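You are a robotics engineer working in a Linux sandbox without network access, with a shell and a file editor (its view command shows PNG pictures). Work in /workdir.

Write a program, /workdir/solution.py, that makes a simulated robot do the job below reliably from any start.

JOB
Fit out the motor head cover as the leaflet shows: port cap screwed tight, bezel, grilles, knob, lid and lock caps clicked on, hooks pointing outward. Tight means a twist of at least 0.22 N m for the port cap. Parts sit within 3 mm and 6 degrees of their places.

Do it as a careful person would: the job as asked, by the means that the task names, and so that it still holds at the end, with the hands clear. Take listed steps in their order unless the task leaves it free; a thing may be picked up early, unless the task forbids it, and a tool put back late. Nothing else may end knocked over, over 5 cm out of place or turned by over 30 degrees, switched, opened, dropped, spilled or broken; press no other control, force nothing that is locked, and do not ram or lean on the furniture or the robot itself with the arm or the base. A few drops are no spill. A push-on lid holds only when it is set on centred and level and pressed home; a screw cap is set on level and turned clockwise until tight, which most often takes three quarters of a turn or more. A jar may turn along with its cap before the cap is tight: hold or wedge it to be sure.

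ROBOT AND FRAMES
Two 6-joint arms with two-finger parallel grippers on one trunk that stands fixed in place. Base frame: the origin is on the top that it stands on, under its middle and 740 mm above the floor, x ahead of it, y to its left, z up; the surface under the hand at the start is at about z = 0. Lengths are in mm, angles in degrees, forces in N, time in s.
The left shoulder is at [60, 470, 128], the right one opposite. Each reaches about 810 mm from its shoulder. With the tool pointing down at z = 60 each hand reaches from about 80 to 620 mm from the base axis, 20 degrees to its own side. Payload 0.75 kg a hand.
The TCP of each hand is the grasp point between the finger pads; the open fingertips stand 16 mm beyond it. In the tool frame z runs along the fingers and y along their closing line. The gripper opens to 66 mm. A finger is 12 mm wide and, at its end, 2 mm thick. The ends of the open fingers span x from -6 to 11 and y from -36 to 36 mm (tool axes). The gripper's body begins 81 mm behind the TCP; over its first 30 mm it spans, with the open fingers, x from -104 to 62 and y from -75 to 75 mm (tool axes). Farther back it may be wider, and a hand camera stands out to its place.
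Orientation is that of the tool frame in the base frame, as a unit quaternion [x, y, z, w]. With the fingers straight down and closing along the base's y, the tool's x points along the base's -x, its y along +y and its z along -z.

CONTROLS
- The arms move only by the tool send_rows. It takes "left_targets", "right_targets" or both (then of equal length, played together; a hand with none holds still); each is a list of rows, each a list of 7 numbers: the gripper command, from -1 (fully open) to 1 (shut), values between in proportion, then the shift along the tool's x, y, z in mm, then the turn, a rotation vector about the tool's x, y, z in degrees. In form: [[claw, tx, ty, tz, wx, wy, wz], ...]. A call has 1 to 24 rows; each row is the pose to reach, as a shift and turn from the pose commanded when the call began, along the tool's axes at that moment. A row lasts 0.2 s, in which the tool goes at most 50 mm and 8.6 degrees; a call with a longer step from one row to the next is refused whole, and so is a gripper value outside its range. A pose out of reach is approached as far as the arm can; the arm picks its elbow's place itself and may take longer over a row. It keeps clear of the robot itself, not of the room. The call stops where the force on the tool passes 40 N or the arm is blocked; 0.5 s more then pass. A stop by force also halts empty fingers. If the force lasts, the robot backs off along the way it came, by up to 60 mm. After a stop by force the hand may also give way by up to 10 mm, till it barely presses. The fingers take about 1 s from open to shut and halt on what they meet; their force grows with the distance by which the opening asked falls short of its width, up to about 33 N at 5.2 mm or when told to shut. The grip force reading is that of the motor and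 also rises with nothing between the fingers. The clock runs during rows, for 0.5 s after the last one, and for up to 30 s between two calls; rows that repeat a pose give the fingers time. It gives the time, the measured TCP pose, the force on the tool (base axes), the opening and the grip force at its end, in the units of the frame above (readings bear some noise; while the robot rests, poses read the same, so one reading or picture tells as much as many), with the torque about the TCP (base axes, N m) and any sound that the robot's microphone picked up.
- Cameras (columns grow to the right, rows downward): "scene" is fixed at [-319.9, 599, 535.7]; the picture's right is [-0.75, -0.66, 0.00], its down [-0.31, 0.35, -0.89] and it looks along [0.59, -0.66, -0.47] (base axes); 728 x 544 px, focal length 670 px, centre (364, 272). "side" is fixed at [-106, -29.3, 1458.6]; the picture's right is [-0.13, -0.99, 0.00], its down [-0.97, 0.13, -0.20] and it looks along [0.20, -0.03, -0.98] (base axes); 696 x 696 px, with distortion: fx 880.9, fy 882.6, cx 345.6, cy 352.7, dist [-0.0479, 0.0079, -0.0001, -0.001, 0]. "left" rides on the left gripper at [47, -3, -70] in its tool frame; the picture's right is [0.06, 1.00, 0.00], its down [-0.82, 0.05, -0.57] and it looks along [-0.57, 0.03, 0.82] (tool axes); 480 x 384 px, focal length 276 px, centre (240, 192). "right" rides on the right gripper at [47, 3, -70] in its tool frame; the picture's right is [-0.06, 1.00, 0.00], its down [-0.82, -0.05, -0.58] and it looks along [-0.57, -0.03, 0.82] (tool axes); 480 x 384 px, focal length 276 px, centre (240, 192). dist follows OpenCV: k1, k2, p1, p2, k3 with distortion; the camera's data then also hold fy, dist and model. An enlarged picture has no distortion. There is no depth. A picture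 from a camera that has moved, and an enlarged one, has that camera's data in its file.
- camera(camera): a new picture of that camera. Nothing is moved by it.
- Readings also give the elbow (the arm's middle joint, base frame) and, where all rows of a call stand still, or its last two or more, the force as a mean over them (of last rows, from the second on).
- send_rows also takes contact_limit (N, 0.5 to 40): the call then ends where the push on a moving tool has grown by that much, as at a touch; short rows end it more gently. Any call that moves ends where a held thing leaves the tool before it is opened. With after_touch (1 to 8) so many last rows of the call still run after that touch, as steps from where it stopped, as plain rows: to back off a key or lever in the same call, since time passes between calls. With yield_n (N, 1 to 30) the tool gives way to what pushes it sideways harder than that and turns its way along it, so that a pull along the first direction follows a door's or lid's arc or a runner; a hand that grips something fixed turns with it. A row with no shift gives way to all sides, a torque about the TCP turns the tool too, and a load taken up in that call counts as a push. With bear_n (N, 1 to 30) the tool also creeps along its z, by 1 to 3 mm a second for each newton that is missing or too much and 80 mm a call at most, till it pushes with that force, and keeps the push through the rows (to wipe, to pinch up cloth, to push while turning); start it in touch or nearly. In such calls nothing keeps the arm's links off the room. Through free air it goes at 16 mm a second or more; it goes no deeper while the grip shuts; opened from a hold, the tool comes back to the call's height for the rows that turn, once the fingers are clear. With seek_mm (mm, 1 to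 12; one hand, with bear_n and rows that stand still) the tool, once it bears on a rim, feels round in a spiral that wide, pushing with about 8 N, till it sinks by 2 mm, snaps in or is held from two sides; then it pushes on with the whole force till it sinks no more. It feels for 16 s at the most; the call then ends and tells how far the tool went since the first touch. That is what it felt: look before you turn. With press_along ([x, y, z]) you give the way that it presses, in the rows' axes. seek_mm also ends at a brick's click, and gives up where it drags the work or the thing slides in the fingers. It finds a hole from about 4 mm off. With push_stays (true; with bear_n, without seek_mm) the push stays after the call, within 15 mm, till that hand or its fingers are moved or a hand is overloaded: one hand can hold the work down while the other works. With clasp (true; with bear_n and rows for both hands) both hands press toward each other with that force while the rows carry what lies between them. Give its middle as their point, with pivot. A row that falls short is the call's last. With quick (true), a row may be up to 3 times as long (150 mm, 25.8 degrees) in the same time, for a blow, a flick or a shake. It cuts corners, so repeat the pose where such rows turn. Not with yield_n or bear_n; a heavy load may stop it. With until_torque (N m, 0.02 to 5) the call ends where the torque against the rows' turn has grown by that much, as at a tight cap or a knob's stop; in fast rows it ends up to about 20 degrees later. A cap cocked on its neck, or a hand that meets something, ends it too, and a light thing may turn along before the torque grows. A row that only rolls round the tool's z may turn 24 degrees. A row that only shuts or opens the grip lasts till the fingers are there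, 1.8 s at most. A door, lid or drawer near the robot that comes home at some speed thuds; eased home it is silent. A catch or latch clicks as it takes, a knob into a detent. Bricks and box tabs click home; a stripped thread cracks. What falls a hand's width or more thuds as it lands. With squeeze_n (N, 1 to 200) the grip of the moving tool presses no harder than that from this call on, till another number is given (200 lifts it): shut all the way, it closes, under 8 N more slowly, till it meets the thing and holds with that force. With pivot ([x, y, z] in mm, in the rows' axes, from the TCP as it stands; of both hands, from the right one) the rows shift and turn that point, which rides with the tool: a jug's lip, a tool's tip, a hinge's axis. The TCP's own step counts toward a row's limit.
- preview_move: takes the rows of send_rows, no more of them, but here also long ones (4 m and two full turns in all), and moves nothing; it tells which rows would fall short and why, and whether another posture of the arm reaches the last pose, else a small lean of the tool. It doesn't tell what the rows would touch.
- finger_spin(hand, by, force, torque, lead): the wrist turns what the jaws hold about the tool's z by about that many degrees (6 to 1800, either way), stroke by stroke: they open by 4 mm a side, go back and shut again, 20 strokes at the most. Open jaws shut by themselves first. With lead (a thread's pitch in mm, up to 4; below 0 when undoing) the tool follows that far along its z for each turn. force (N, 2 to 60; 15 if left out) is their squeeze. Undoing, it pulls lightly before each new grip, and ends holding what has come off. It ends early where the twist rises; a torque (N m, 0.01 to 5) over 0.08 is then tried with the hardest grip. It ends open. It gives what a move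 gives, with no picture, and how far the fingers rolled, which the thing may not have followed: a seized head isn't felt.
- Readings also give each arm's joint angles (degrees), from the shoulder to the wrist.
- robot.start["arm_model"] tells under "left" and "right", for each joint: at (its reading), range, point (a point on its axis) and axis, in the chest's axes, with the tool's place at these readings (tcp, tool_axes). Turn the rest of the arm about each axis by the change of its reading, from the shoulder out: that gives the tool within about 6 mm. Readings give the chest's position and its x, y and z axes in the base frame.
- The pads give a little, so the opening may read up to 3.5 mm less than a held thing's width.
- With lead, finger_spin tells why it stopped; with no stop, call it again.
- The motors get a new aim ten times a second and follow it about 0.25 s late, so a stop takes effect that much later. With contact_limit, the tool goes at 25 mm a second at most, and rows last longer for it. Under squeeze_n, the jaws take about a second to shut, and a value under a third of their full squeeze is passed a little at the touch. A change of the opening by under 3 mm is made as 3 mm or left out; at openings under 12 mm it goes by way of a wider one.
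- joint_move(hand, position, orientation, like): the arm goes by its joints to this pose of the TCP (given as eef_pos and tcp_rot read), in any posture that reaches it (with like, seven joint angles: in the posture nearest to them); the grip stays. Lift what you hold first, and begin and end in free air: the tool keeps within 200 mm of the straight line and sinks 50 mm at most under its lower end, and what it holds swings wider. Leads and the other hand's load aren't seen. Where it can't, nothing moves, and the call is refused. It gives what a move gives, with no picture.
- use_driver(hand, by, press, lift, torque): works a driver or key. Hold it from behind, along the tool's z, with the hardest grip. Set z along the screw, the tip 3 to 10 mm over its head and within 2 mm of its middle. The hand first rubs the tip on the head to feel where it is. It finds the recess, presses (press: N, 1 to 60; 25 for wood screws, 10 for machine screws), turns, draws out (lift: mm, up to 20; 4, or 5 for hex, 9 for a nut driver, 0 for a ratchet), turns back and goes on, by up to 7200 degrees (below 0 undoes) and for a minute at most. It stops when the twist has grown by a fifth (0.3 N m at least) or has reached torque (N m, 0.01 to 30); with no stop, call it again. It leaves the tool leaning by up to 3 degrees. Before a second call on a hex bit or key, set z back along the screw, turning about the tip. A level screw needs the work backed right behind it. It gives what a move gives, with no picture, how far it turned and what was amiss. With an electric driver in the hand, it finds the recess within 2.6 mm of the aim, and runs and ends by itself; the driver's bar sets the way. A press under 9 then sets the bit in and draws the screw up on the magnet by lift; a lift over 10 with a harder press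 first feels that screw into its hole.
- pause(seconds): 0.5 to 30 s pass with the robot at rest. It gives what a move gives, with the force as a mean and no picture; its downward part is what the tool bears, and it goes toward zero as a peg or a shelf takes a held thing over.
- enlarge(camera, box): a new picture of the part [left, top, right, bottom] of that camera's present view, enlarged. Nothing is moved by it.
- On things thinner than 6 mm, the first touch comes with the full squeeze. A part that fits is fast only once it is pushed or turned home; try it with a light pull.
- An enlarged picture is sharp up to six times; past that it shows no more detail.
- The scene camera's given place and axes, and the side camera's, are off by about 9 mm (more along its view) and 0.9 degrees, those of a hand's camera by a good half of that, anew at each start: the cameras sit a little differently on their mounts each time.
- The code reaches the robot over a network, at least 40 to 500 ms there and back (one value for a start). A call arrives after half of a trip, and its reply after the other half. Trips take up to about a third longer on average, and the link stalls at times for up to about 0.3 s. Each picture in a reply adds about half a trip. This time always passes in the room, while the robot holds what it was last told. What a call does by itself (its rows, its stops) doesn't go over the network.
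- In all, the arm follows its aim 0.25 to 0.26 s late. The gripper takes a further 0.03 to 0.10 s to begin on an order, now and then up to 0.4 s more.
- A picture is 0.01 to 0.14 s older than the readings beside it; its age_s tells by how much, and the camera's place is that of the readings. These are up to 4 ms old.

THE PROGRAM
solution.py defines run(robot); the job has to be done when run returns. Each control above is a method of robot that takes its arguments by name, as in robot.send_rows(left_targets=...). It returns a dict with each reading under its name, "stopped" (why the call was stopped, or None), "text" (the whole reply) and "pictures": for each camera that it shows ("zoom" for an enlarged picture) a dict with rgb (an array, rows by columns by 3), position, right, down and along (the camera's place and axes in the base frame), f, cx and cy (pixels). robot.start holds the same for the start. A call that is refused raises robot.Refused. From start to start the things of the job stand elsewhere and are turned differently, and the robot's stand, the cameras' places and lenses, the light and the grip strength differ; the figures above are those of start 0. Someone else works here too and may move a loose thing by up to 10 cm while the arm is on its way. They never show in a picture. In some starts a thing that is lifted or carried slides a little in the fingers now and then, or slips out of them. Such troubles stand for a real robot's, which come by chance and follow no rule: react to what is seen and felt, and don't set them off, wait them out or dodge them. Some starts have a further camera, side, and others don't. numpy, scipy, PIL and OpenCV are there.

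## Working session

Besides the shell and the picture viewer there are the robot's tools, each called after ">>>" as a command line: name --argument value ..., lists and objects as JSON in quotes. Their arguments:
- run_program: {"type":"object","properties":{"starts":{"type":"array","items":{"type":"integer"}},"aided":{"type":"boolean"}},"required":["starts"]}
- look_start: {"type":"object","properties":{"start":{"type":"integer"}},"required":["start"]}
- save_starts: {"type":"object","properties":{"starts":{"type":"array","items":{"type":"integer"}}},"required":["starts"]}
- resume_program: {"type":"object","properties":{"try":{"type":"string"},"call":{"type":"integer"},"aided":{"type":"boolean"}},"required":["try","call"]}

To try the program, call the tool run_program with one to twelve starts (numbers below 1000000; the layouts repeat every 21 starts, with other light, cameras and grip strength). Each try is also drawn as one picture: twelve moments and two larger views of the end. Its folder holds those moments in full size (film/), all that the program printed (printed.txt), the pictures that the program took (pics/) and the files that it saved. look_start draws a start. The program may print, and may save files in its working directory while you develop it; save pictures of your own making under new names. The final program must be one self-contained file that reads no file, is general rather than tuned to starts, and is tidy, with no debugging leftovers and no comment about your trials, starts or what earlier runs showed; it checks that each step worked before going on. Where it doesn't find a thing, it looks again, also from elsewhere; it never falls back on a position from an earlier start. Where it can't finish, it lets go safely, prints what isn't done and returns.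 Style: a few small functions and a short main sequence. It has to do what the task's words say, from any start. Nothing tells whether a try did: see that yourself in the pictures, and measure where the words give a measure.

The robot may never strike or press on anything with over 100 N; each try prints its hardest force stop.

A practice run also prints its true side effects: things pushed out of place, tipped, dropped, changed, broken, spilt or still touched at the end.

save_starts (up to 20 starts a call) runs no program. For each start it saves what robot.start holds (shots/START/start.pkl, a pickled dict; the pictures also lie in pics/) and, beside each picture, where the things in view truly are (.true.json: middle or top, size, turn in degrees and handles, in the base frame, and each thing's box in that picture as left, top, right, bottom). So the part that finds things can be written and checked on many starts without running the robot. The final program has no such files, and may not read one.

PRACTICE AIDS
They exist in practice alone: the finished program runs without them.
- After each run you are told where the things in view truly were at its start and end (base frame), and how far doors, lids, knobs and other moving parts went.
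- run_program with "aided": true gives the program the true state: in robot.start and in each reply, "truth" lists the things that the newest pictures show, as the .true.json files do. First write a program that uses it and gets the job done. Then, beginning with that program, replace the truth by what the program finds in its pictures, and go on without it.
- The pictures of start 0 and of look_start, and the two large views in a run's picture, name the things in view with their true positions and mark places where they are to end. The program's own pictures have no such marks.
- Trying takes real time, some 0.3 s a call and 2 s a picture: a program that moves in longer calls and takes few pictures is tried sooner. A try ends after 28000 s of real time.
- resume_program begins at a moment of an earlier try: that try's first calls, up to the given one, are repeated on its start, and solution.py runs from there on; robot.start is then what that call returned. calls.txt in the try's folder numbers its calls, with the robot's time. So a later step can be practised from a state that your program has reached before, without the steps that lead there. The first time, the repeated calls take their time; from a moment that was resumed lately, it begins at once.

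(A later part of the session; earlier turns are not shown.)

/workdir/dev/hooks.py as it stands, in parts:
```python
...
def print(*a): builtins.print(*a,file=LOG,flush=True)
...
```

>>> run_program --starts '[44,46,47,55,56,58,60,61,62,63,64,66]'

```text
start 44: the program ran to its end; ended at 893 s after 593 calls; force stops 0; side effects: none; picture: runs/024_start44/film.png
truly, at the start (base frame, mm): red rocker switch middle [119.0, 150.0, 14.0], turned -120.0 degrees; green rocker switch middle [29.0, 141.0, 14.0], turned -91.0 degrees; pilot lens middle [184.0, 129.0, 12.0], turned -61.0 degrees; speed controller middle [37.0, 189.0, 16.0], turned -72.0 degrees; tool outlet middle [33.0, 269.0, 15.0], turned -81.0 degrees; port seal middle [10.0, -332.0, 5.0], turned -126.0 degrees; cover handle middle [362.0, 227.0, 30.0], turned -82.0 degrees; exhaust filter middle [37.0, -146.0, 10.0], turned -103.0 degrees; cord hook middle [452.0, -176.0, 21.0], turned 66.0 degrees; exhaust filter middle [93.0, -323.0, 10.0], turned -123.0 degrees; cord hook middle [345.0, -280.0, 21.0], turned -119.0 degrees; switch bezel middle [282.0, 254.0, 11.0], turned -87.0 degrees; speed knob middle [101.0, 239.0, 8.0], turned -118.0 degrees; outlet lid middle [198.0, 314.0, 7.0], turned -96.0 degrees; port cap middle [269.0, -484.0, 11.0], turned -62.0 degrees; exhaust grille middle [222.0, -283.0, 12.0], turned -85.0 degrees
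truly, at the end (base frame, mm): red rocker switch middle [168.0, 12.0, 70.0], turned -91.0 degrees; green rocker switch middle [168.0, -16.0, 70.0], turned -91.0 degrees; pilot lens middle [168.0, -39.0, 68.0], turned -77.0 degrees; speed controller middle [167.0, -68.0, 72.0], turned -90.0 degrees; tool outlet middle [167.0, -105.0, 71.0], turned -90.0 degrees; port seal middle [339.0, -52.0, 60.0], turned -110.0 degrees; cover handle middle [239.0, -50.0, 86.0], turned -90.0 degrees; exhaust filter middle [292.0, 11.0, 66.0], turned -90.0 degrees; cord hook middle [240.0, 75.0, 77.0], turned 90.0 degrees; exhaust filter middle [290.0, -114.0, 66.0], turned -90.0 degrees; cord hook middle [238.0, -178.0, 77.0], turned -90.0 degrees; switch bezel middle [167.0, -50.0, 67.0], turned -91.0 degrees; speed knob middle [167.0, -68.0, 86.0], turned -105.0 degrees; outlet lid middle [167.0, -105.0, 84.0], turned -128.0 degrees; port cap middle [339.0, -52.0, 76.0], turned 9.0 degrees; exhaust grille middle [292.0, 11.0, 68.0], turned -90.0 degrees
All parts are fitted.

start 46: the program ran to its end; ended at 1044 s after 687 calls; force stops 0; side effects: none; picture: runs/024_start46/film.png
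truly, at the start (base frame, mm): red rocker switch middle [112.0, 133.0, 14.0], turned -121.0 degrees; green rocker switch middle [154.0, 285.0, 14.0], turned -83.0 degrees; pilot lens middle [157.0, 185.0, 12.0], turned -98.0 degrees; speed controller middle [104.0, 271.0, 16.0], turned -67.0 degrees; tool outlet middle [288.0, 502.0, 15.0], turned -89.0 degrees; port seal middle [130.0, -267.0, 5.0], turned -50.0 degrees; cover handle middle [478.0, 387.0, 30.0], turned -90.0 degrees; exhaust filter middle [248.0, -154.0, 10.0], turned -67.0 degrees; cord hook middle [527.0, -123.0, 21.0], turned 58.0 degrees; exhaust filter middle [156.0, -164.0, 10.0], turned -103.0 degrees; cord hook middle [486.0, -248.0, 21.0], turned -87.0 degrees; switch bezel middle [370.0, 375.0, 11.0], turned -93.0 degrees; speed knob middle [346.0, 243.0, 8.0], turned -86.0 degrees; outlet lid middle [212.0, 415.0, 7.0], turned -102.0 degrees; port cap middle [464.0, -356.0, 11.0], turned -63.0 degrees; exhaust grille middle [320.0, -174.0, 12.0], turned -84.0 degrees
truly, at the end (base frame, mm): red rocker switch middle [267.0, 114.0, 70.0], turned -90.0 degrees; green rocker switch middle [267.0, 86.0, 70.0], turned -89.0 degrees; pilot lens middle [267.0, 62.0, 68.0], turned -112.0 degrees; speed controller middle [268.0, 33.0, 72.0], turned -90.0 degrees; tool outlet middle [267.0, -4.0, 71.0], turned 90.0 degrees; port seal middle [439.0, 52.0, 60.0], turned -9.0 degrees; cover handle middle [339.0, 51.0, 86.0], turned -90.0 degrees; exhaust filter middle [391.0, 113.0, 66.0], turned -89.0 degrees; cord hook middle [339.0, 177.0, 77.0], turned 90.0 degrees; exhaust filter middle [392.0, -10.0, 66.0], turned -90.0 degrees; cord hook middle [340.0, -76.0, 77.0], turned -90.0 degrees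; switch bezel middle [267.0, 51.0, 67.0], turned -90.0 degrees; speed knob middle [268.0, 33.0, 86.0], turned -105.0 degrees; outlet lid middle [267.0, -4.0, 84.0], turned -178.0 degrees; port cap middle [439.0, 51.0, 76.0], turned 39.0 degrees; exhaust grille middle [392.0, -11.0, 68.0], turned -90.0 degrees
All parts are fitted.

start 47: the program ran to its end; ended at 979 s after 623 calls; force stops 0; side effects: none; picture: runs/024_start47/film.png
truly, at the start (base frame, mm): red rocker switch middle [179.0, 195.0, 14.0], turned -115.0 degrees; green rocker switch middle [99.0, 90.0, 14.0], turned -100.0 degrees; pilot lens middle [305.0, 195.0, 12.0], turned -74.0 degrees; speed controller middle [125.0, 209.0, 16.0], turned -91.0 degrees; tool outlet middle [149.0, 265.0, 15.0], turned -108.0 degrees; port seal middle [230.0, -455.0, 5.0], turned -71.0 degrees; cover handle middle [524.0, 196.0, 30.0], turned -88.0 degrees; exhaust filter middle [248.0, -251.0, 10.0], turned -111.0 degrees; cord hook middle [456.0, -242.0, 21.0], turned 92.0 degrees; exhaust filter middle [115.0, -256.0, 10.0], turned -53.0 degrees; cord hook middle [383.0, -424.0, 21.0], turned -95.0 degrees; switch bezel middle [458.0, 240.0, 11.0], turned -93.0 degrees; speed knob middle [218.0, 252.0, 8.0], turned -84.0 degrees; outlet lid middle [382.0, 238.0, 7.0], turned -70.0 degrees; port cap middle [398.0, -495.0, 11.0], turned -75.0 degrees; exhaust grille middle [325.0, -290.0, 12.0], turned -87.0 degrees
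truly, at the end (base frame, mm): red rocker switch middle [268.0, 13.0, 70.0], turned -91.0 degrees; green rocker switch middle [268.0, -16.0, 70.0], turned -90.0 degrees; pilot lens middle [268.0, -39.0, 68.0], turned -112.0 degrees; speed controller middle [267.0, -67.0, 72.0], turned -91.0 degrees; tool outlet middle [267.0, -106.0, 71.0], turned -91.0 degrees; port seal middle [440.0, -52.0, 60.0], turned 83.0 degrees; cover handle middle [340.0, -51.0, 86.0], turned -91.0 degrees; exhaust filter middle [392.0, 10.0, 66.0], turned -91.0 degrees; cord hook middle [341.0, 75.0, 77.0], turned 89.0 degrees; exhaust filter middle [391.0, -114.0, 66.0], turned -91.0 degrees; cord hook middle [338.0, -178.0, 77.0], turned -91.0 degrees; switch bezel middle [268.0, -51.0, 67.0], turned -91.0 degrees; speed knob middle [267.0, -67.0, 86.0], turned -106.0 degrees; outlet lid middle [267.0, -106.0, 84.0], turned -95.0 degrees; port cap middle [440.0, -52.0, 76.0], turned -37.0 degrees; exhaust grille middle [392.0, 10.0, 68.0], turned -90.0 degrees
All parts are fitted.

start 55: the program ran to its end; ended at 878 s after 610 calls; force stops 0; side effects: none; picture: runs/024_start55/film.png
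truly, at the start (base frame, mm): red rocker switch middle [301.0, 126.0, 14.0], turned -75.0 degrees; green rocker switch middle [107.0, 135.0, 14.0], turned -115.0 degrees; pilot lens middle [341.0, 126.0, 12.0], turned -117.0 degrees; speed controller middle [175.0, 300.0, 16.0], turned -77.0 degrees; tool outlet middle [111.0, 275.0, 15.0], turned -120.0 degrees; port seal middle [205.0, -428.0, 5.0], turned -65.0 degrees; cover handle middle [442.0, 230.0, 30.0], turned -88.0 degrees; exhaust filter middle [232.0, -244.0, 10.0], turned -92.0 degrees; cord hook middle [462.0, -270.0, 21.0], turned 63.0 degrees; exhaust filter middle [134.0, -283.0, 10.0], turned -100.0 degrees; cord hook middle [528.0, -325.0, 21.0], turned -107.0 degrees; switch bezel middle [361.0, 257.0, 11.0], turned -90.0 degrees; speed knob middle [385.0, 135.0, 8.0], turned -124.0 degrees; outlet lid middle [215.0, 191.0, 7.0], turned -50.0 degrees; port cap middle [388.0, -402.0, 11.0], turned -72.0 degrees; exhaust grille middle [315.0, -293.0, 12.0], turned -77.0 degrees
truly, at the end (base frame, mm): red rocker switch middle [266.0, 12.0, 70.0], turned -90.0 degrees; green rocker switch middle [266.0, -16.0, 70.0], turned -90.0 degrees; pilot lens middle [266.0, -41.0, 68.0], turned -142.0 degrees; speed controller middle [266.0, -68.0, 72.0], turned -90.0 degrees; tool outlet middle [266.0, -107.0, 71.0], turned 90.0 degrees; port seal middle [438.0, -53.0, 60.0], turned 112.0 degrees; cover handle middle [338.0, -52.0, 86.0], turned -91.0 degrees; exhaust filter middle [391.0, 9.0, 66.0], turned -91.0 degrees; cord hook middle [339.0, 74.0, 77.0], turned 90.0 degrees; exhaust filter middle [389.0, -115.0, 66.0], turned -91.0 degrees; cord hook middle [336.0, -179.0, 77.0], turned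 -91.0 degrees; switch bezel middle [266.0, -51.0, 67.0], turned -90.0 degrees; speed knob middle [266.0, -68.0, 86.0], turned -135.0 degrees; outlet lid middle [266.0, -107.0, 84.0], turned -64.0 degrees; port cap middle [438.0, -53.0, 76.0], turned -51.0 degrees; exhaust grille middle [391.0, 10.0, 68.0], turned -91.0 degrees
All parts are fitted.

start 56: the program ran to its end; ended at 1123 s after 650 calls; force stops 0; side effects: none; picture: runs/024_start56/film.png
truly, at the start (base frame, mm): red rocker switch middle [91.0, 42.0, 14.0], turned -80.0 degrees; green rocker switch middle [143.0, 194.0, 14.0], turned -99.0 degrees; pilot lens middle [179.0, 113.0, 12.0], turned -98.0 degrees; speed controller middle [123.0, 113.0, 16.0], turned -112.0 degrees; tool outlet middle [191.0, 312.0, 15.0], turned -63.0 degrees; port seal middle [258.0, -554.0, 5.0], turned -105.0 degrees; cover handle middle [428.0, 202.0, 30.0], turned -90.0 degrees; exhaust filter middle [136.0, -317.0, 10.0], turned -65.0 degrees; cord hook middle [408.0, -324.0, 21.0], turned 97.0 degrees; exhaust filter middle [190.0, -421.0, 10.0], turned -88.0 degrees; cord hook middle [386.0, -439.0, 21.0], turned -62.0 degrees; switch bezel middle [336.0, 184.0, 11.0], turned -91.0 degrees; speed knob middle [195.0, 178.0, 8.0], turned -65.0 degrees; outlet lid middle [267.0, 230.0, 7.0], turned -83.0 degrees; port cap middle [373.0, -529.0, 11.0], turned -109.0 degrees; exhaust grille middle [261.0, -352.0, 12.0], turned -87.0 degrees
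truly, at the end (base frame, mm): red rocker switch middle [217.0, -38.0, 70.0], turned -90.0 degrees; green rocker switch middle [217.0, -66.0, 70.0], turned -90.0 degrees; pilot lens middle [217.0, -90.0, 68.0], turned -103.0 degrees; speed controller middle [217.0, -118.0, 72.0], turned -90.0 degrees; tool outlet middle [217.0, -156.0, 71.0], turned -91.0 degrees; port seal middle [389.0, -102.0, 60.0], turned -42.0 degrees; cover handle middle [289.0, -101.0, 86.0], turned -90.0 degrees; exhaust filter middle [341.0, -40.0, 66.0], turned -90.0 degrees; cord hook middle [288.0, -228.0, 77.0], turned -90.0 degrees; exhaust filter middle [340.0, -164.0, 66.0], turned 90.0 degrees; cord hook middle [290.0, 25.0, 77.0], turned 90.0 degrees; switch bezel middle [217.0, -101.0, 67.0], turned -90.0 degrees; speed knob middle [217.0, -118.0, 86.0], turned -75.0 degrees; outlet lid middle [217.0, -156.0, 84.0], turned -119.0 degrees; port cap middle [389.0, -102.0, 76.0], turned -50.0 degrees; exhaust grille middle [341.0, -40.0, 68.0], turned -90.0 degrees
All parts are fitted.

start 58: the program ran to its end; ended at 1137 s after 622 calls; force stops 0; side effects: none; picture: runs/024_start58/film.png
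truly, at the start (base frame, mm): red rocker switch middle [239.0, 179.0, 14.0], turned -84.0 degrees; green rocker switch middle [226.0, 229.0, 14.0], turned -104.0 degrees; pilot lens middle [252.0, 127.0, 12.0], turned -79.0 degrees; speed controller middle [136.0, 276.0, 16.0], turned -100.0 degrees; tool outlet middle [160.0, 212.0, 15.0], turned -74.0 degrees; port seal middle [115.0, -346.0, 5.0], turned -76.0 degrees; cover handle middle [446.0, 250.0, 30.0], turned -98.0 degrees; exhaust filter middle [160.0, -261.0, 10.0], turned -104.0 degrees; cord hook middle [447.0, -240.0, 21.0], turned 90.0 degrees; exhaust filter middle [237.0, -304.0, 10.0], turned -121.0 degrees; cord hook middle [437.0, -370.0, 21.0], turned -79.0 degrees; switch bezel middle [371.0, 237.0, 11.0], turned -87.0 degrees; speed knob middle [295.0, 232.0, 8.0], turned -76.0 degrees; outlet lid middle [282.0, 296.0, 7.0], turned -90.0 degrees; port cap middle [388.0, -444.0, 11.0], turned -93.0 degrees; exhaust grille middle [325.0, -285.0, 12.0], turned -88.0 degrees
truly, at the end (base frame, mm): red rocker switch middle [268.0, 13.0, 70.0], turned -91.0 degrees; green rocker switch middle [267.0, -15.0, 70.0], turned -91.0 degrees; pilot lens middle [267.0, -40.0, 68.0], turned -111.0 degrees; speed controller middle [266.0, -67.0, 72.0], turned -91.0 degrees; tool outlet middle [267.0, -106.0, 71.0], turned -91.0 degrees; port seal middle [439.0, -53.0, 60.0], turned 132.0 degrees; cover handle middle [339.0, -51.0, 86.0], turned -91.0 degrees; exhaust filter middle [391.0, 9.0, 66.0], turned -91.0 degrees; cord hook middle [341.0, 75.0, 77.0], turned 89.0 degrees; exhaust filter middle [390.0, -115.0, 66.0], turned -91.0 degrees; cord hook middle [337.0, -178.0, 77.0], turned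 -91.0 degrees; switch bezel middle [267.0, -51.0, 67.0], turned -90.0 degrees; speed knob middle [266.0, -67.0, 86.0], turned -105.0 degrees; outlet lid middle [267.0, -106.0, 84.0], turned -120.0 degrees; port cap middle [439.0, -53.0, 76.0], turned -51.0 degrees; exhaust grille middle [392.0, 10.0, 68.0], turned -91.0 degrees
All parts are fitted.

start 60: the program ran to its end; ended at 1205 s after 737 calls; force stops 0; side effects: none; picture: runs/024_start60/film.png
truly, at the start (base frame, mm): red rocker switch middle [207.0, 225.0, 14.0], turned -89.0 degrees; green rocker switch middle [111.0, 278.0, 14.0], turned -79.0 degrees; pilot lens middle [315.0, 261.0, 12.0], turned -53.0 degrees; speed controller middle [117.0, 333.0, 16.0], turned -83.0 degrees; tool outlet middle [317.0, 493.0, 15.0], turned -102.0 degrees; port seal middle [136.0, -357.0, 5.0], turned -71.0 degrees; cover handle middle [459.0, 312.0, 30.0], turned -75.0 degrees; exhaust filter middle [156.0, -172.0, 10.0], turned -101.0 degrees; cord hook middle [450.0, -196.0, 21.0], turned 119.0 degrees; exhaust filter middle [201.0, -264.0, 10.0], turned -109.0 degrees; cord hook middle [517.0, -250.0, 21.0], turned -77.0 degrees; switch bezel middle [376.0, 310.0, 11.0], turned -85.0 degrees; speed knob middle [208.0, 325.0, 8.0], turned -92.0 degrees; outlet lid middle [241.0, 377.0, 7.0], turned -81.0 degrees; port cap middle [326.0, -334.0, 11.0], turned -90.0 degrees; exhaust grille middle [304.0, -153.0, 12.0], turned -78.0 degrees
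truly, at the end (base frame, mm): red rocker switch middle [267.0, 114.0, 70.0], turned -90.0 degrees; green rocker switch middle [267.0, 86.0, 70.0], turned -90.0 degrees; pilot lens middle [267.0, 62.0, 68.0], turned -105.0 degrees; speed controller middle [267.0, 34.0, 72.0], turned -90.0 degrees; tool outlet middle [267.0, -4.0, 71.0], turned 90.0 degrees; port seal middle [439.0, 51.0, 60.0], turned -21.0 degrees; cover handle middle [339.0, 51.0, 86.0], turned -90.0 degrees; exhaust filter middle [391.0, 113.0, 66.0], turned 90.0 degrees; cord hook middle [339.0, 178.0, 77.0], turned 90.0 degrees; exhaust filter middle [391.0, -11.0, 66.0], turned -90.0 degrees; cord hook middle [339.0, -76.0, 77.0], turned -90.0 degrees; switch bezel middle [267.0, 51.0, 67.0], turned -89.0 degrees; speed knob middle [267.0, 34.0, 86.0], turned -105.0 degrees; outlet lid middle [267.0, -4.0, 84.0], turned -110.0 degrees; port cap middle [439.0, 51.0, 76.0], turned 9.0 degrees; exhaust grille middle [391.0, 113.0, 68.0], turned -90.0 degrees
All parts are fitted.

start 61: the program ran to its end; ended at 977 s after 596 calls; force stops 0; side effects: none; picture: runs/024_start61/film.png
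truly, at the start (base frame, mm): red rocker switch middle [67.0, 80.0, 14.0], turned -74.0 degrees; green rocker switch middle [162.0, 185.0, 14.0], turned -117.0 degrees; pilot lens middle [224.0, 165.0, 12.0], turned -103.0 degrees; speed controller middle [152.0, 300.0, 16.0], turned -88.0 degrees; tool outlet middle [52.0, 256.0, 15.0], turned -95.0 degrees; port seal middle [267.0, -515.0, 5.0], turned -74.0 degrees; cover handle middle [454.0, 278.0, 30.0], turned -61.0 degrees; exhaust filter middle [192.0, -275.0, 10.0], turned -79.0 degrees; cord hook middle [385.0, -265.0, 21.0], turned 85.0 degrees; exhaust filter middle [166.0, -378.0, 10.0], turned -70.0 degrees; cord hook middle [464.0, -325.0, 21.0], turned -115.0 degrees; switch bezel middle [341.0, 265.0, 11.0], turned -80.0 degrees; speed knob middle [140.0, 137.0, 8.0], turned -105.0 degrees; outlet lid middle [248.0, 296.0, 7.0], turned -110.0 degrees; port cap middle [398.0, -484.0, 11.0], turned -60.0 degrees; exhaust grille middle [271.0, -291.0, 12.0], turned -85.0 degrees
truly, at the end (base frame, mm): red rocker switch middle [218.0, 13.0, 70.0], turned -90.0 degrees; green rocker switch middle [217.0, -15.0, 70.0], turned -90.0 degrees; pilot lens middle [217.0, -39.0, 68.0], turned -140.0 degrees; speed controller middle [218.0, -67.0, 72.0], turned -90.0 degrees; tool outlet middle [217.0, -105.0, 71.0], turned -90.0 degrees; port seal middle [390.0, -51.0, 60.0], turned 11.0 degrees; cover handle middle [290.0, -50.0, 86.0], turned -90.0 degrees; exhaust filter middle [342.0, 11.0, 66.0], turned -91.0 degrees; cord hook middle [291.0, 76.0, 77.0], turned 90.0 degrees; exhaust filter middle [341.0, -113.0, 66.0], turned -90.0 degrees; cord hook middle [289.0, -177.0, 77.0], turned -90.0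 degrees; switch bezel middle [218.0, -50.0, 67.0], turned -90.0 degrees; speed knob middle [218.0, -67.0, 86.0], turned -105.0 degrees; outlet lid middle [217.0, -105.0, 84.0], turned -143.0 degrees; port cap middle [390.0, -51.0, 76.0], turned -5.0 degrees; exhaust grille middle [342.0, 11.0, 68.0], turned -91.0 degrees
All parts are fitted.

start 62: the program ran to its end; ended at 1077 s after 702 calls; force stops 0; side effects: none; picture: runs/024_start62/film.png
truly, at the start (base frame, mm): red rocker switch middle [206.0, 228.0, 14.0], turned -87.0 degrees; green rocker switch middle [134.0, 324.0, 14.0], turned -104.0 degrees; pilot lens middle [288.0, 269.0, 12.0], turned -93.0 degrees; speed controller middle [104.0, 265.0, 16.0], turned -128.0 degrees; tool outlet middle [317.0, 510.0, 15.0], turned -71.0 degrees; port seal middle [173.0, -353.0, 5.0], turned -63.0 degrees; cover handle middle [473.0, 395.0, 30.0], turned -80.0 degrees; exhaust filter middle [112.0, -48.0, 10.0], turned -109.0 degrees; cord hook middle [560.0, -165.0, 21.0], turned 90.0 degrees; exhaust filter middle [167.0, -197.0, 10.0], turned -125.0 degrees; cord hook middle [497.0, -158.0, 21.0], turned -51.0 degrees; switch bezel middle [383.0, 341.0, 11.0], turned -102.0 degrees; speed knob middle [240.0, 292.0, 8.0], turned -55.0 degrees; outlet lid middle [205.0, 393.0, 7.0], turned -89.0 degrees; port cap middle [393.0, -399.0, 11.0], turned -77.0 degrees; exhaust grille middle [335.0, -158.0, 12.0], turned -107.0 degrees
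truly, at the end (base frame, mm): red rocker switch middle [268.0, 114.0, 70.0], turned -90.0 degrees; green rocker switch middle [268.0, 86.0, 70.0], turned -90.0 degrees; pilot lens middle [268.0, 62.0, 68.0], turned -140.0 degrees; speed controller middle [268.0, 34.0, 72.0], turned -90.0 degrees; tool outlet middle [268.0, -4.0, 71.0], turned -90.0 degrees; port seal middle [440.0, 51.0, 60.0], turned 54.0 degrees; cover handle middle [340.0, 51.0, 86.0], turned -90.0 degrees; exhaust filter middle [392.0, 113.0, 66.0], turned -90.0 degrees; cord hook middle [340.0, -76.0, 77.0], turned -90.0 degrees; exhaust filter middle [392.0, -11.0, 66.0], turned 90.0 degrees; cord hook middle [340.0, 178.0, 77.0], turned 90.0 degrees; switch bezel middle [268.0, 51.0, 67.0], turned -90.0 degrees; speed knob middle [268.0, 34.0, 86.0], turned -75.0 degrees; outlet lid middle [268.0, -4.0, 84.0], turned -14.0 degrees; port cap middle [440.0, 51.0, 76.0], turned 25.0 degrees; exhaust grille middle [392.0, 113.0, 68.0], turned -90.0 degrees
All parts are fitted.

start 63: the program ran to its end; ended at 885 s after 590 calls; force stops 0; side effects: none; picture: runs/024_start63/film.png
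truly, at the start (base frame, mm): red rocker switch middle [98.0, 34.0, 14.0], turned -77.0 degrees; green rocker switch middle [203.0, 176.0, 14.0], turned -89.0 degrees; pilot lens middle [257.0, 166.0, 12.0], turned -80.0 degrees; speed controller middle [164.0, 278.0, 16.0], turned -77.0 degrees; tool outlet middle [92.0, 270.0, 15.0], turned -79.0 degrees; port seal middle [204.0, -535.0, 5.0], turned -110.0 degrees; cover handle middle [424.0, 185.0, 30.0], turned -103.0 degrees; exhaust filter middle [150.0, -328.0, 10.0], turned -99.0 degrees; cord hook middle [432.0, -372.0, 21.0], turned 81.0 degrees; exhaust filter middle [49.0, -317.0, 10.0], turned -54.0 degrees; cord hook middle [426.0, -440.0, 21.0], turned -72.0 degrees; switch bezel middle [326.0, 213.0, 11.0], turned -92.0 degrees; speed knob middle [250.0, 208.0, 8.0], turned -115.0 degrees; outlet lid middle [143.0, 205.0, 7.0], turned -102.0 degrees; port cap middle [433.0, -503.0, 11.0], turned -72.0 degrees; exhaust grille middle [267.0, -345.0, 12.0], turned -72.0 degrees
truly, at the end (base frame, mm): red rocker switch middle [218.0, -38.0, 70.0], turned -90.0 degrees; green rocker switch middle [217.0, -66.0, 70.0], turned -91.0 degrees; pilot lens middle [217.0, -89.0, 68.0], turned -107.0 degrees; speed controller middle [217.0, -118.0, 72.0], turned -90.0 degrees; tool outlet middle [217.0, -156.0, 71.0], turned 90.0 degrees; port seal middle [389.0, -102.0, 60.0], turned 19.0 degrees; cover handle middle [289.0, -101.0, 86.0], turned -90.0 degrees; exhaust filter middle [342.0, -40.0, 66.0], turned -91.0 degrees; cord hook middle [290.0, 25.0, 77.0], turned 90.0 degrees; exhaust filter middle [341.0, -164.0, 66.0], turned -90.0 degrees; cord hook middle [288.0, -228.0, 77.0], turned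 -90.0 degrees; switch bezel middle [217.0, -100.0, 67.0], turned -90.0 degrees; speed knob middle [217.0, -118.0, 86.0], turned -150.0 degrees; outlet lid middle [217.0, -156.0, 84.0], turned -102.0 degrees; port cap middle [389.0, -102.0, 76.0], turned -6.0 degrees; exhaust grille middle [342.0, -39.0, 68.0], turned -90.0 degrees
All parts are fitted.

start 64: the program ran to its end; ended at 944 s after 613 calls; force stops 0; side effects: none; picture: runs/024_start64/film.png
truly, at the start (base frame, mm): red rocker switch middle [111.0, 64.0, 14.0], turned -124.0 degrees; green rocker switch middle [263.0, 131.0, 14.0], turned -80.0 degrees; pilot lens middle [283.0, 180.0, 12.0], turned -83.0 degrees; speed controller middle [115.0, 155.0, 16.0], turned -58.0 degrees; tool outlet middle [101.0, 309.0, 15.0], turned -86.0 degrees; port seal middle [231.0, -379.0, 5.0], turned -112.0 degrees; cover handle middle [449.0, 216.0, 30.0], turned -86.0 degrees; exhaust filter middle [133.0, -261.0, 10.0], turned -68.0 degrees; cord hook middle [464.0, -273.0, 21.0], turned 76.0 degrees; exhaust filter middle [210.0, -265.0, 10.0], turned -58.0 degrees; cord hook middle [468.0, -343.0, 21.0], turned -93.0 degrees; switch bezel middle [374.0, 252.0, 11.0], turned -94.0 degrees; speed knob middle [216.0, 133.0, 8.0], turned -87.0 degrees; outlet lid middle [214.0, 201.0, 7.0], turned -98.0 degrees; port cap middle [446.0, -450.0, 11.0], turned -111.0 degrees; exhaust grille middle [318.0, -270.0, 12.0], turned -106.0 degrees
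truly, at the end (base frame, mm): red rocker switch middle [268.0, 13.0, 70.0], turned -90.0 degrees; green rocker switch middle [268.0, -16.0, 70.0], turned -91.0 degrees; pilot lens middle [268.0, -39.0, 68.0], turned -127.0 degrees; speed controller middle [268.0, -68.0, 72.0], turned -90.0 degrees; tool outlet middle [268.0, -106.0, 71.0], turned 90.0 degrees; port seal middle [440.0, -51.0, 61.0], turned -53.0 degrees; cover handle middle [340.0, -50.0, 86.0], turned -90.0 degrees; exhaust filter middle [392.0, 11.0, 66.0], turned -90.0 degrees; cord hook middle [341.0, 76.0, 77.0], turned 90.0 degrees; exhaust filter middle [391.0, -113.0, 66.0], turned -90.0 degrees; cord hook middle [340.0, -177.0, 77.0], turned -90.0 degrees; switch bezel middle [268.0, -50.0, 67.0], turned -90.0 degrees; speed knob middle [268.0, -68.0, 86.0], turned -90.0 degrees; outlet lid middle [268.0, -106.0, 84.0], turned -112.0 degrees; port cap middle [440.0, -51.0, 76.0], turned -100.0 degrees; exhaust grille middle [392.0, 11.0, 68.0], turned -90.0 degrees
All parts are fitted.

start 66: the program ran to its end; ended at 1293 s after 693 calls; force stops 0; side effects: none; picture: runs/024_start66/film.png
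truly, at the start (base frame, mm): red rocker switch middle [224.0, 254.0, 14.0], turned -68.0 degrees; green rocker switch middle [334.0, 241.0, 14.0], turned -83.0 degrees; pilot lens middle [278.0, 264.0, 12.0], turned -69.0 degrees; speed controller middle [135.0, 265.0, 16.0], turned -119.0 degrees; tool outlet middle [362.0, 484.0, 15.0], turned -127.0 degrees; port seal middle [173.0, -348.0, 5.0], turned -57.0 degrees; cover handle middle [467.0, 392.0, 30.0], turned -104.0 degrees; exhaust filter middle [163.0, -190.0, 10.0], turned -100.0 degrees; cord hook middle [460.0, -214.0, 21.0], turned 104.0 degrees; exhaust filter middle [232.0, -220.0, 10.0], turned -107.0 degrees; cord hook middle [568.0, -246.0, 21.0], turned -98.0 degrees; switch bezel middle [371.0, 360.0, 11.0], turned -92.0 degrees; speed knob middle [246.0, 338.0, 8.0], turned -85.0 degrees; outlet lid middle [190.0, 342.0, 7.0], turned -73.0 degrees; port cap middle [328.0, -359.0, 11.0], turned -93.0 degrees; exhaust grille middle [309.0, -188.0, 12.0], turned -94.0 degrees
truly, at the end (base frame, mm): red rocker switch middle [268.0, 114.0, 70.0], turned -90.0 degrees; green rocker switch middle [268.0, 86.0, 70.0], turned -90.0 degrees; pilot lens middle [268.0, 62.0, 68.0], turned -120.0 degrees; speed controller middle [268.0, 33.0, 72.0], turned -90.0 degrees; tool outlet middle [268.0, -4.0, 71.0], turned 90.0 degrees; port seal middle [440.0, 52.0, 60.0], turned 64.0 degrees; cover handle middle [340.0, 51.0, 86.0], turned 90.0 degrees; exhaust filter middle [391.0, 114.0, 66.0], turned -89.0 degrees; cord hook middle [339.0, 177.0, 77.0], turned 91.0 degrees; exhaust filter middle [392.0, -11.0, 66.0], turned -90.0 degrees; cord hook middle [340.0, -76.0, 77.0], turned -90.0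 degrees; switch bezel middle [268.0, 51.0, 67.0], turned -90.0 degrees; speed knob middle [268.0, 33.0, 86.0], turned -105.0 degrees; outlet lid middle [268.0, -4.0, 84.0], turned -60.0 degrees; port cap middle [440.0, 52.0, 76.0], turned -5.0 degrees; exhaust grille middle [392.0, 114.0, 68.0], turned -89.0 degrees
All parts are fitted.
```

```bash
cd /workdir; cat dev/rv.py; ls runs/024_start44 | head; ls runs/024_start44/pics | tail -6; ls runs/024_start44/film | tail -5; for s in 44 46 47 55 56 58 60 61 62 63 64 66; do echo $s $(grep -o -i "thud\|pop\b\|crack\|snap\|left the\|slipp[a-z]*" runs/024_start$s/calls.txt | sort | uniq -c | tr '\n' ' '); done; tail -3 runs/024_start44/calls.txt | cut -c1-300
```

```text
from lib import *
ims=[]
for d in sorted(glob.glob(f'/workdir/runs/{sys.argv[1]}_start*')):
    R=d.split('/')[-1]; F=sorted(glob.glob(d+'/p[01]*.pkl'))[-4:]
    for f in F[1::2]: ims.append(overlay(pic(R,f),[],1,R[9:]))
sheet(ims,6,size=(320,256))
calls.txt
film
film.png
pics
printed.txt
solution.py
639_right.json
639_right.png
642_left.json
642_left.png
644_left.json
644_left.png
07_368s.png
08_509s.png
09_699s.png
10_778s.png
11_893s.png
44
46
47
55
56
58
60
61
62
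63
64
66
591 888.0 s send_rows
592 888.1 s camera
593 892.9 s send_rows
```

```bash
cd /workdir && cat > dev/rv2.py <<'E'
import sys,glob,cv2,numpy as np
ims=[]
for d in sorted(glob.glob(f'/workdir/runs/{sys.argv[1]}_start*')):
    F=sorted(glob.glob(d+'/pics/*.png'),key=lambda f:int(f.split('/')[-1].split('_')[0]))[-4:]
    for f in F[1::2]:
        im=cv2.resize(cv2.imread(f),(320,256),interpolation=cv2.INTER_AREA)
        cv2.putText(im,d.split('start')[-1],(4,18),0,.6,(0,255,255),2); ims.append(im)
while len(ims)%6: ims.append(0*ims[0])
cv2.imwrite('/workdir/pics/m.png',np.vstack([np.hstack(ims[i:i+6]) for i in range(0,len(ims),6)]))
E
python3 dev/rv2.py 024
```

```text
(no output)
```

View /workdir/pics/m.png

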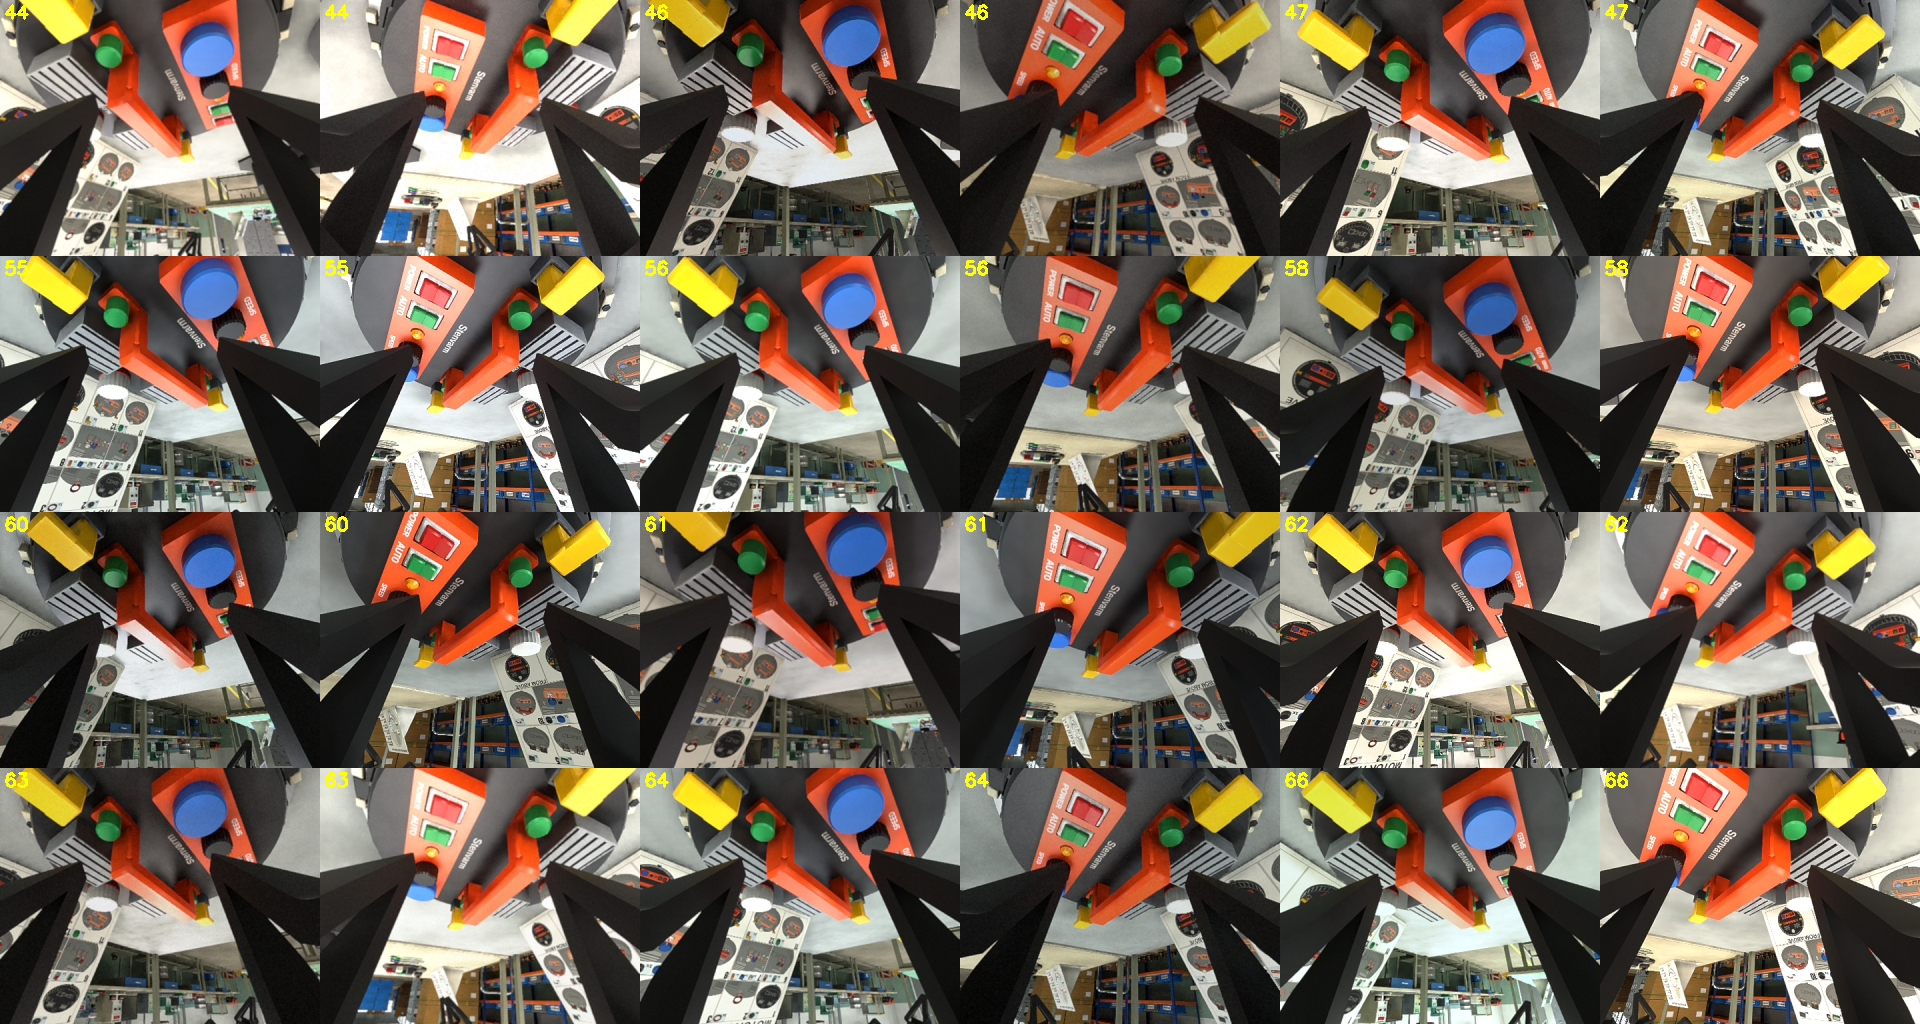

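```bash
cd /workdir && sed -i 's/F\[1::2\]/F[0::2]/' dev/rv2.py && python3 dev/rv2.py 024
```

```text
(no output)
```

View /workdir/pics/m.png

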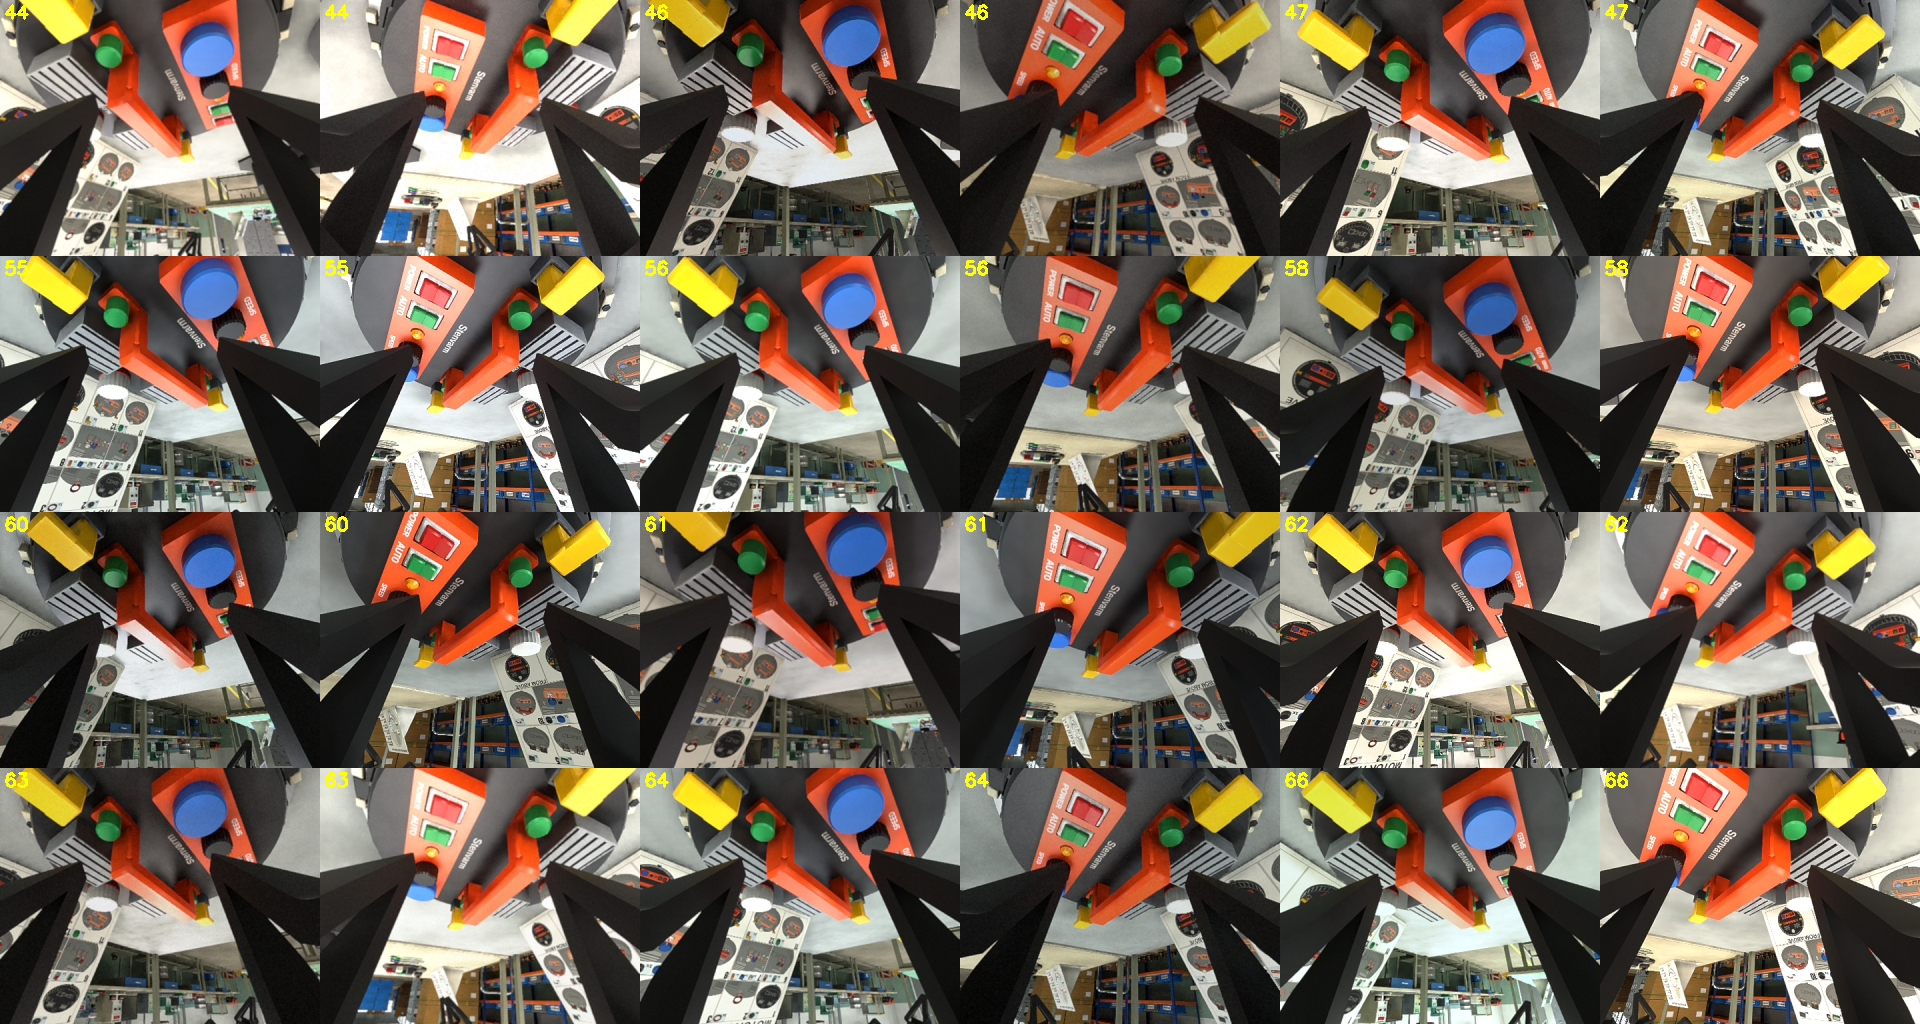

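```bash
cd /workdir; cat dev/t26.py dev/t22.py dev/hooks.py dev/full.py dev/build.py; python3 - <<'E'
import glob,re
for d in sorted(glob.glob('/workdir/runs/024_start*')):
    s=''.join({'send_rows':'s','camera':'c','enlarge':'e','joint_move':'J'}.get(l.split()[-1],'?') for l in open(d+'/calls.txt') if l.split() and l.split()[0].isdigit())
    print(d[-2:], 'J at',[m.start() for m in re.finditer('J',s)], 'rounds at',[(m.start(),m.group().count('c')) for m in re.finditer('(s{1,2}c){8,}',s)])
E
```

```text
from t22 import *
R='023_start42'; n=int([f for f in sorted(glob.glob(f'/workdir/runs/{R}/p0*.pkl')) if load(f)['tag']!='survey'][0][-8:-4])
arms,w,p=restore('023_42',n); P=[q for h in('left','right') for q in [x for x in w.pictures if x.hand==h][-10:]]
take_stock(w,P); print(w.things[-1].pose[:3,3])
if sys.argv[1]=='find':
  for th in list(w.things):
    V=sorted(P,key=lambda p:-view_of(p,w,th))[:4]; w.things.remove(th); t0=time.time(); f=find(w,th.kind,V,True); w.things.append(th)
    print(th.kind.name,'%.2f'%f.score,(f.middle-th.middle).round(),'tilt %.0f'%tilt_of(f.pose),'%.0fs'%(time.time()-t0),flush=True)
else:
  rs=np.random.default_rng(0)
  for th in list(w.things):
    T=th.pose; k=th.kind; side=[('x',180),('x',90),('y',90)][rs.integers(3)] if k is not HANDLE else ('y',90)
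    th.pose=shift(*T[:2,3])@turn('z',rs.uniform(0,360))@k.resting(turn(*side)); o=[]; t0=time.time()
    for _ in range(5):
        if tilt_of(th.pose)<45: break
        way=righting(arms,w,th)
        if not way.arm: o.append('NONE'); break
        o.append('%s %.0f>%.0f c%.0f (%d,%d) t%.0f q5 %.0f'%(way.arm.hand[0],180-tilt_of(th.pose@way.grasp),180-tilt_of(way.goal@way.grasp),way.cost,*way.goal[:2,3],tilt_of(way.goal),way.arm.joints(way.goal@way.grasp)[4])); th.pose=way.goal
    th.pose=T; print(k.name,side,*o,'%.0fs'%(time.time()-t0),sep=' | ',flush=True)
from lib import *
def restore(R,n):
    R=R.replace('_','_start'); M=load(f'/workdir/runs/{R}/models.pkl'); p=pic(R,n); w=World(); arms=[Arm(Fake(int(R[9:])%21),h) for h in('left','right')]
    for a in arms:
        a.model.__dict__.update(M[a.hand]); b=a.model.base; st=shift(*b[:2,3])@turn('z',yaw_of(b)); w.fixtures[a.hand]=ARM_BASE,st; w.fixtures['pole']=POLE,st@shift(*-a.shoulder[:2,3])
    w.things=[Thing(KN[k],T,f) for k,T,f in p.things]; S=pics(R,'survey')
    for q in S: q.white=bench_colour([x for x in S if x.hand==q.hand][2])
    w.fixtures['leaflet']=LEAFLET,find_leaflet([[q for q in S if q.hand==h][-1] for h in('left','right')]); w.pictures=S
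    return arms,w,p
if __name__=='__main__':
  for R,k,tag in('015_5',11,'hand outlet'),('015_3',4,'seat filter'):
    n=pics(R.replace('_','_start'),tag)[-1].n; arms,w,p=restore(R,n); st=SEATS[k]
    for th in w.things:
        if th.kind is st.kind:
            for a in arms: print(R,th.pose[:3,3],a.hand,[(l,len(holds(a,w,th,th.pose,l,[22,15,9])),len(holds(a,w,th,st.pose,l,[8]))) for l in(0,10,20,30,40)])
import pickle,time,traceback,builtins
np.set_printoptions(precision=2,suppress=True,linewidth=220)
LOG=open('log.txt','w'); T0=time.time(); DATA={}
def print(*a): builtins.print(*a,file=LOG,flush=True)
def dump(name,x): pickle.dump(x,open(name+'.pkl','wb'))
class Spy:
    def __init__(s,robot): s.r=robot; s.n=0; s.start=robot.start; s.Refused=robot.Refused; s.truth={}; s.note(robot.start)
    def note(s,r):
        s.last=r
    def __getattr__(s,name):
        def call(**k):
            if time.time()-T0>DATA.get('limit',3600): print('WATCHDOG'); raise SystemExit
            r=getattr(s.r,name)(**k); s.n+=1; s.note(r)
            extra={k:v for k,v in r.items() if not k.startswith(('left','right','chest')) and k not in('t','text','pictures','truth','taken','stops so far') and v}
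            if extra and name!='preview_move': print(f'  [{s.n}] {name}',extra)
            if name=='send_rows' and 'out of reach' in r['text']: print(f'  [{s.n}] SHORT',[l for l in r['text'].split(chr(10)) if 'reach' in l])
            return r
        return call
_look=Arm.look
def look(self,window=None):
    p=_look(self,window); p.n=self.robot.n
    d=dict(next(iter(self.robot.last['pictures'].values()))); d['rgb']=cv2.imencode('.png',d['rgb'])[1]
    dump('p%04d'%p.n,dict(data=d,hand=self.hand,q=p.q,pose=p.pose,opening=p.opening,mount=self.model.mount,truth=self.robot.last.get('truth'),tag=DATA.get('tag'),
        things=[(t.kind.name,t.pose,bool(t.fitted)) for t in DATA['world'].things] if 'world' in DATA else []))
    return p
Arm.look=look
note=print
_run=run
def tagged(name,tag):
    f=globals()[name]
    def g(*a,**k):
        DATA['tag']=tag(*a); return f(*a,**k)
    globals()[name]=g
tagged('survey',lambda *a:'survey'); tagged('review',lambda *a:'review'); tagged('search',lambda *a:'search'); tagged('take',lambda w,way:'pick '+way.thing.kind.name)
for n,t in(('insert','hand '),('set_down','down ')): tagged(n,lambda h,*a,t=t:t+h.thing.kind.name)
tagged('inspect',lambda a,w,t,g:'seat '+t.kind.name)
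def run(robot):
    DATA['limit']=7200
    try: _run(Spy(robot))
    except Exception: print('CRASH',traceback.format_exc()[-900:]); raise
    print('real',int(time.time()-T0),'cpu',int(time.process_time()))
import sys,glob,re
src=''.join(open(f).read() for f in sorted(glob.glob('/workdir/src/[a-z]_*.py')))
if 'hooks' not in sys.argv: src=re.sub(r'^ *note\(.*\n','',src,flags=re.M)
for f in sys.argv[1:]: src+='\n\n'+open('/workdir/dev/'+f+'.py').read()
compile(src,'solution.py','exec'); open('/workdir/solution.py','w').write(src)
44 J at [0, 8] rounds at [(9, 42)]
46 J at [0, 8] rounds at [(9, 42)]
47 J at [0, 8] rounds at [(9, 42)]
55 J at [0, 8] rounds at [(9, 42)]
56 J at [0, 8] rounds at [(9, 42), (592, 12)]
58 J at [0, 8] rounds at [(9, 42)]
60 J at [0, 8, 97] rounds at [(9, 42), (98, 22)]
61 J at [0, 8] rounds at [(9, 42)]
62 J at [0, 8] rounds at [(9, 42)]
63 J at [0, 8] rounds at [(9, 42)]
64 J at [0, 8] rounds at [(9, 42)]
66 J at [0, 8] rounds at [(9, 43)]
```

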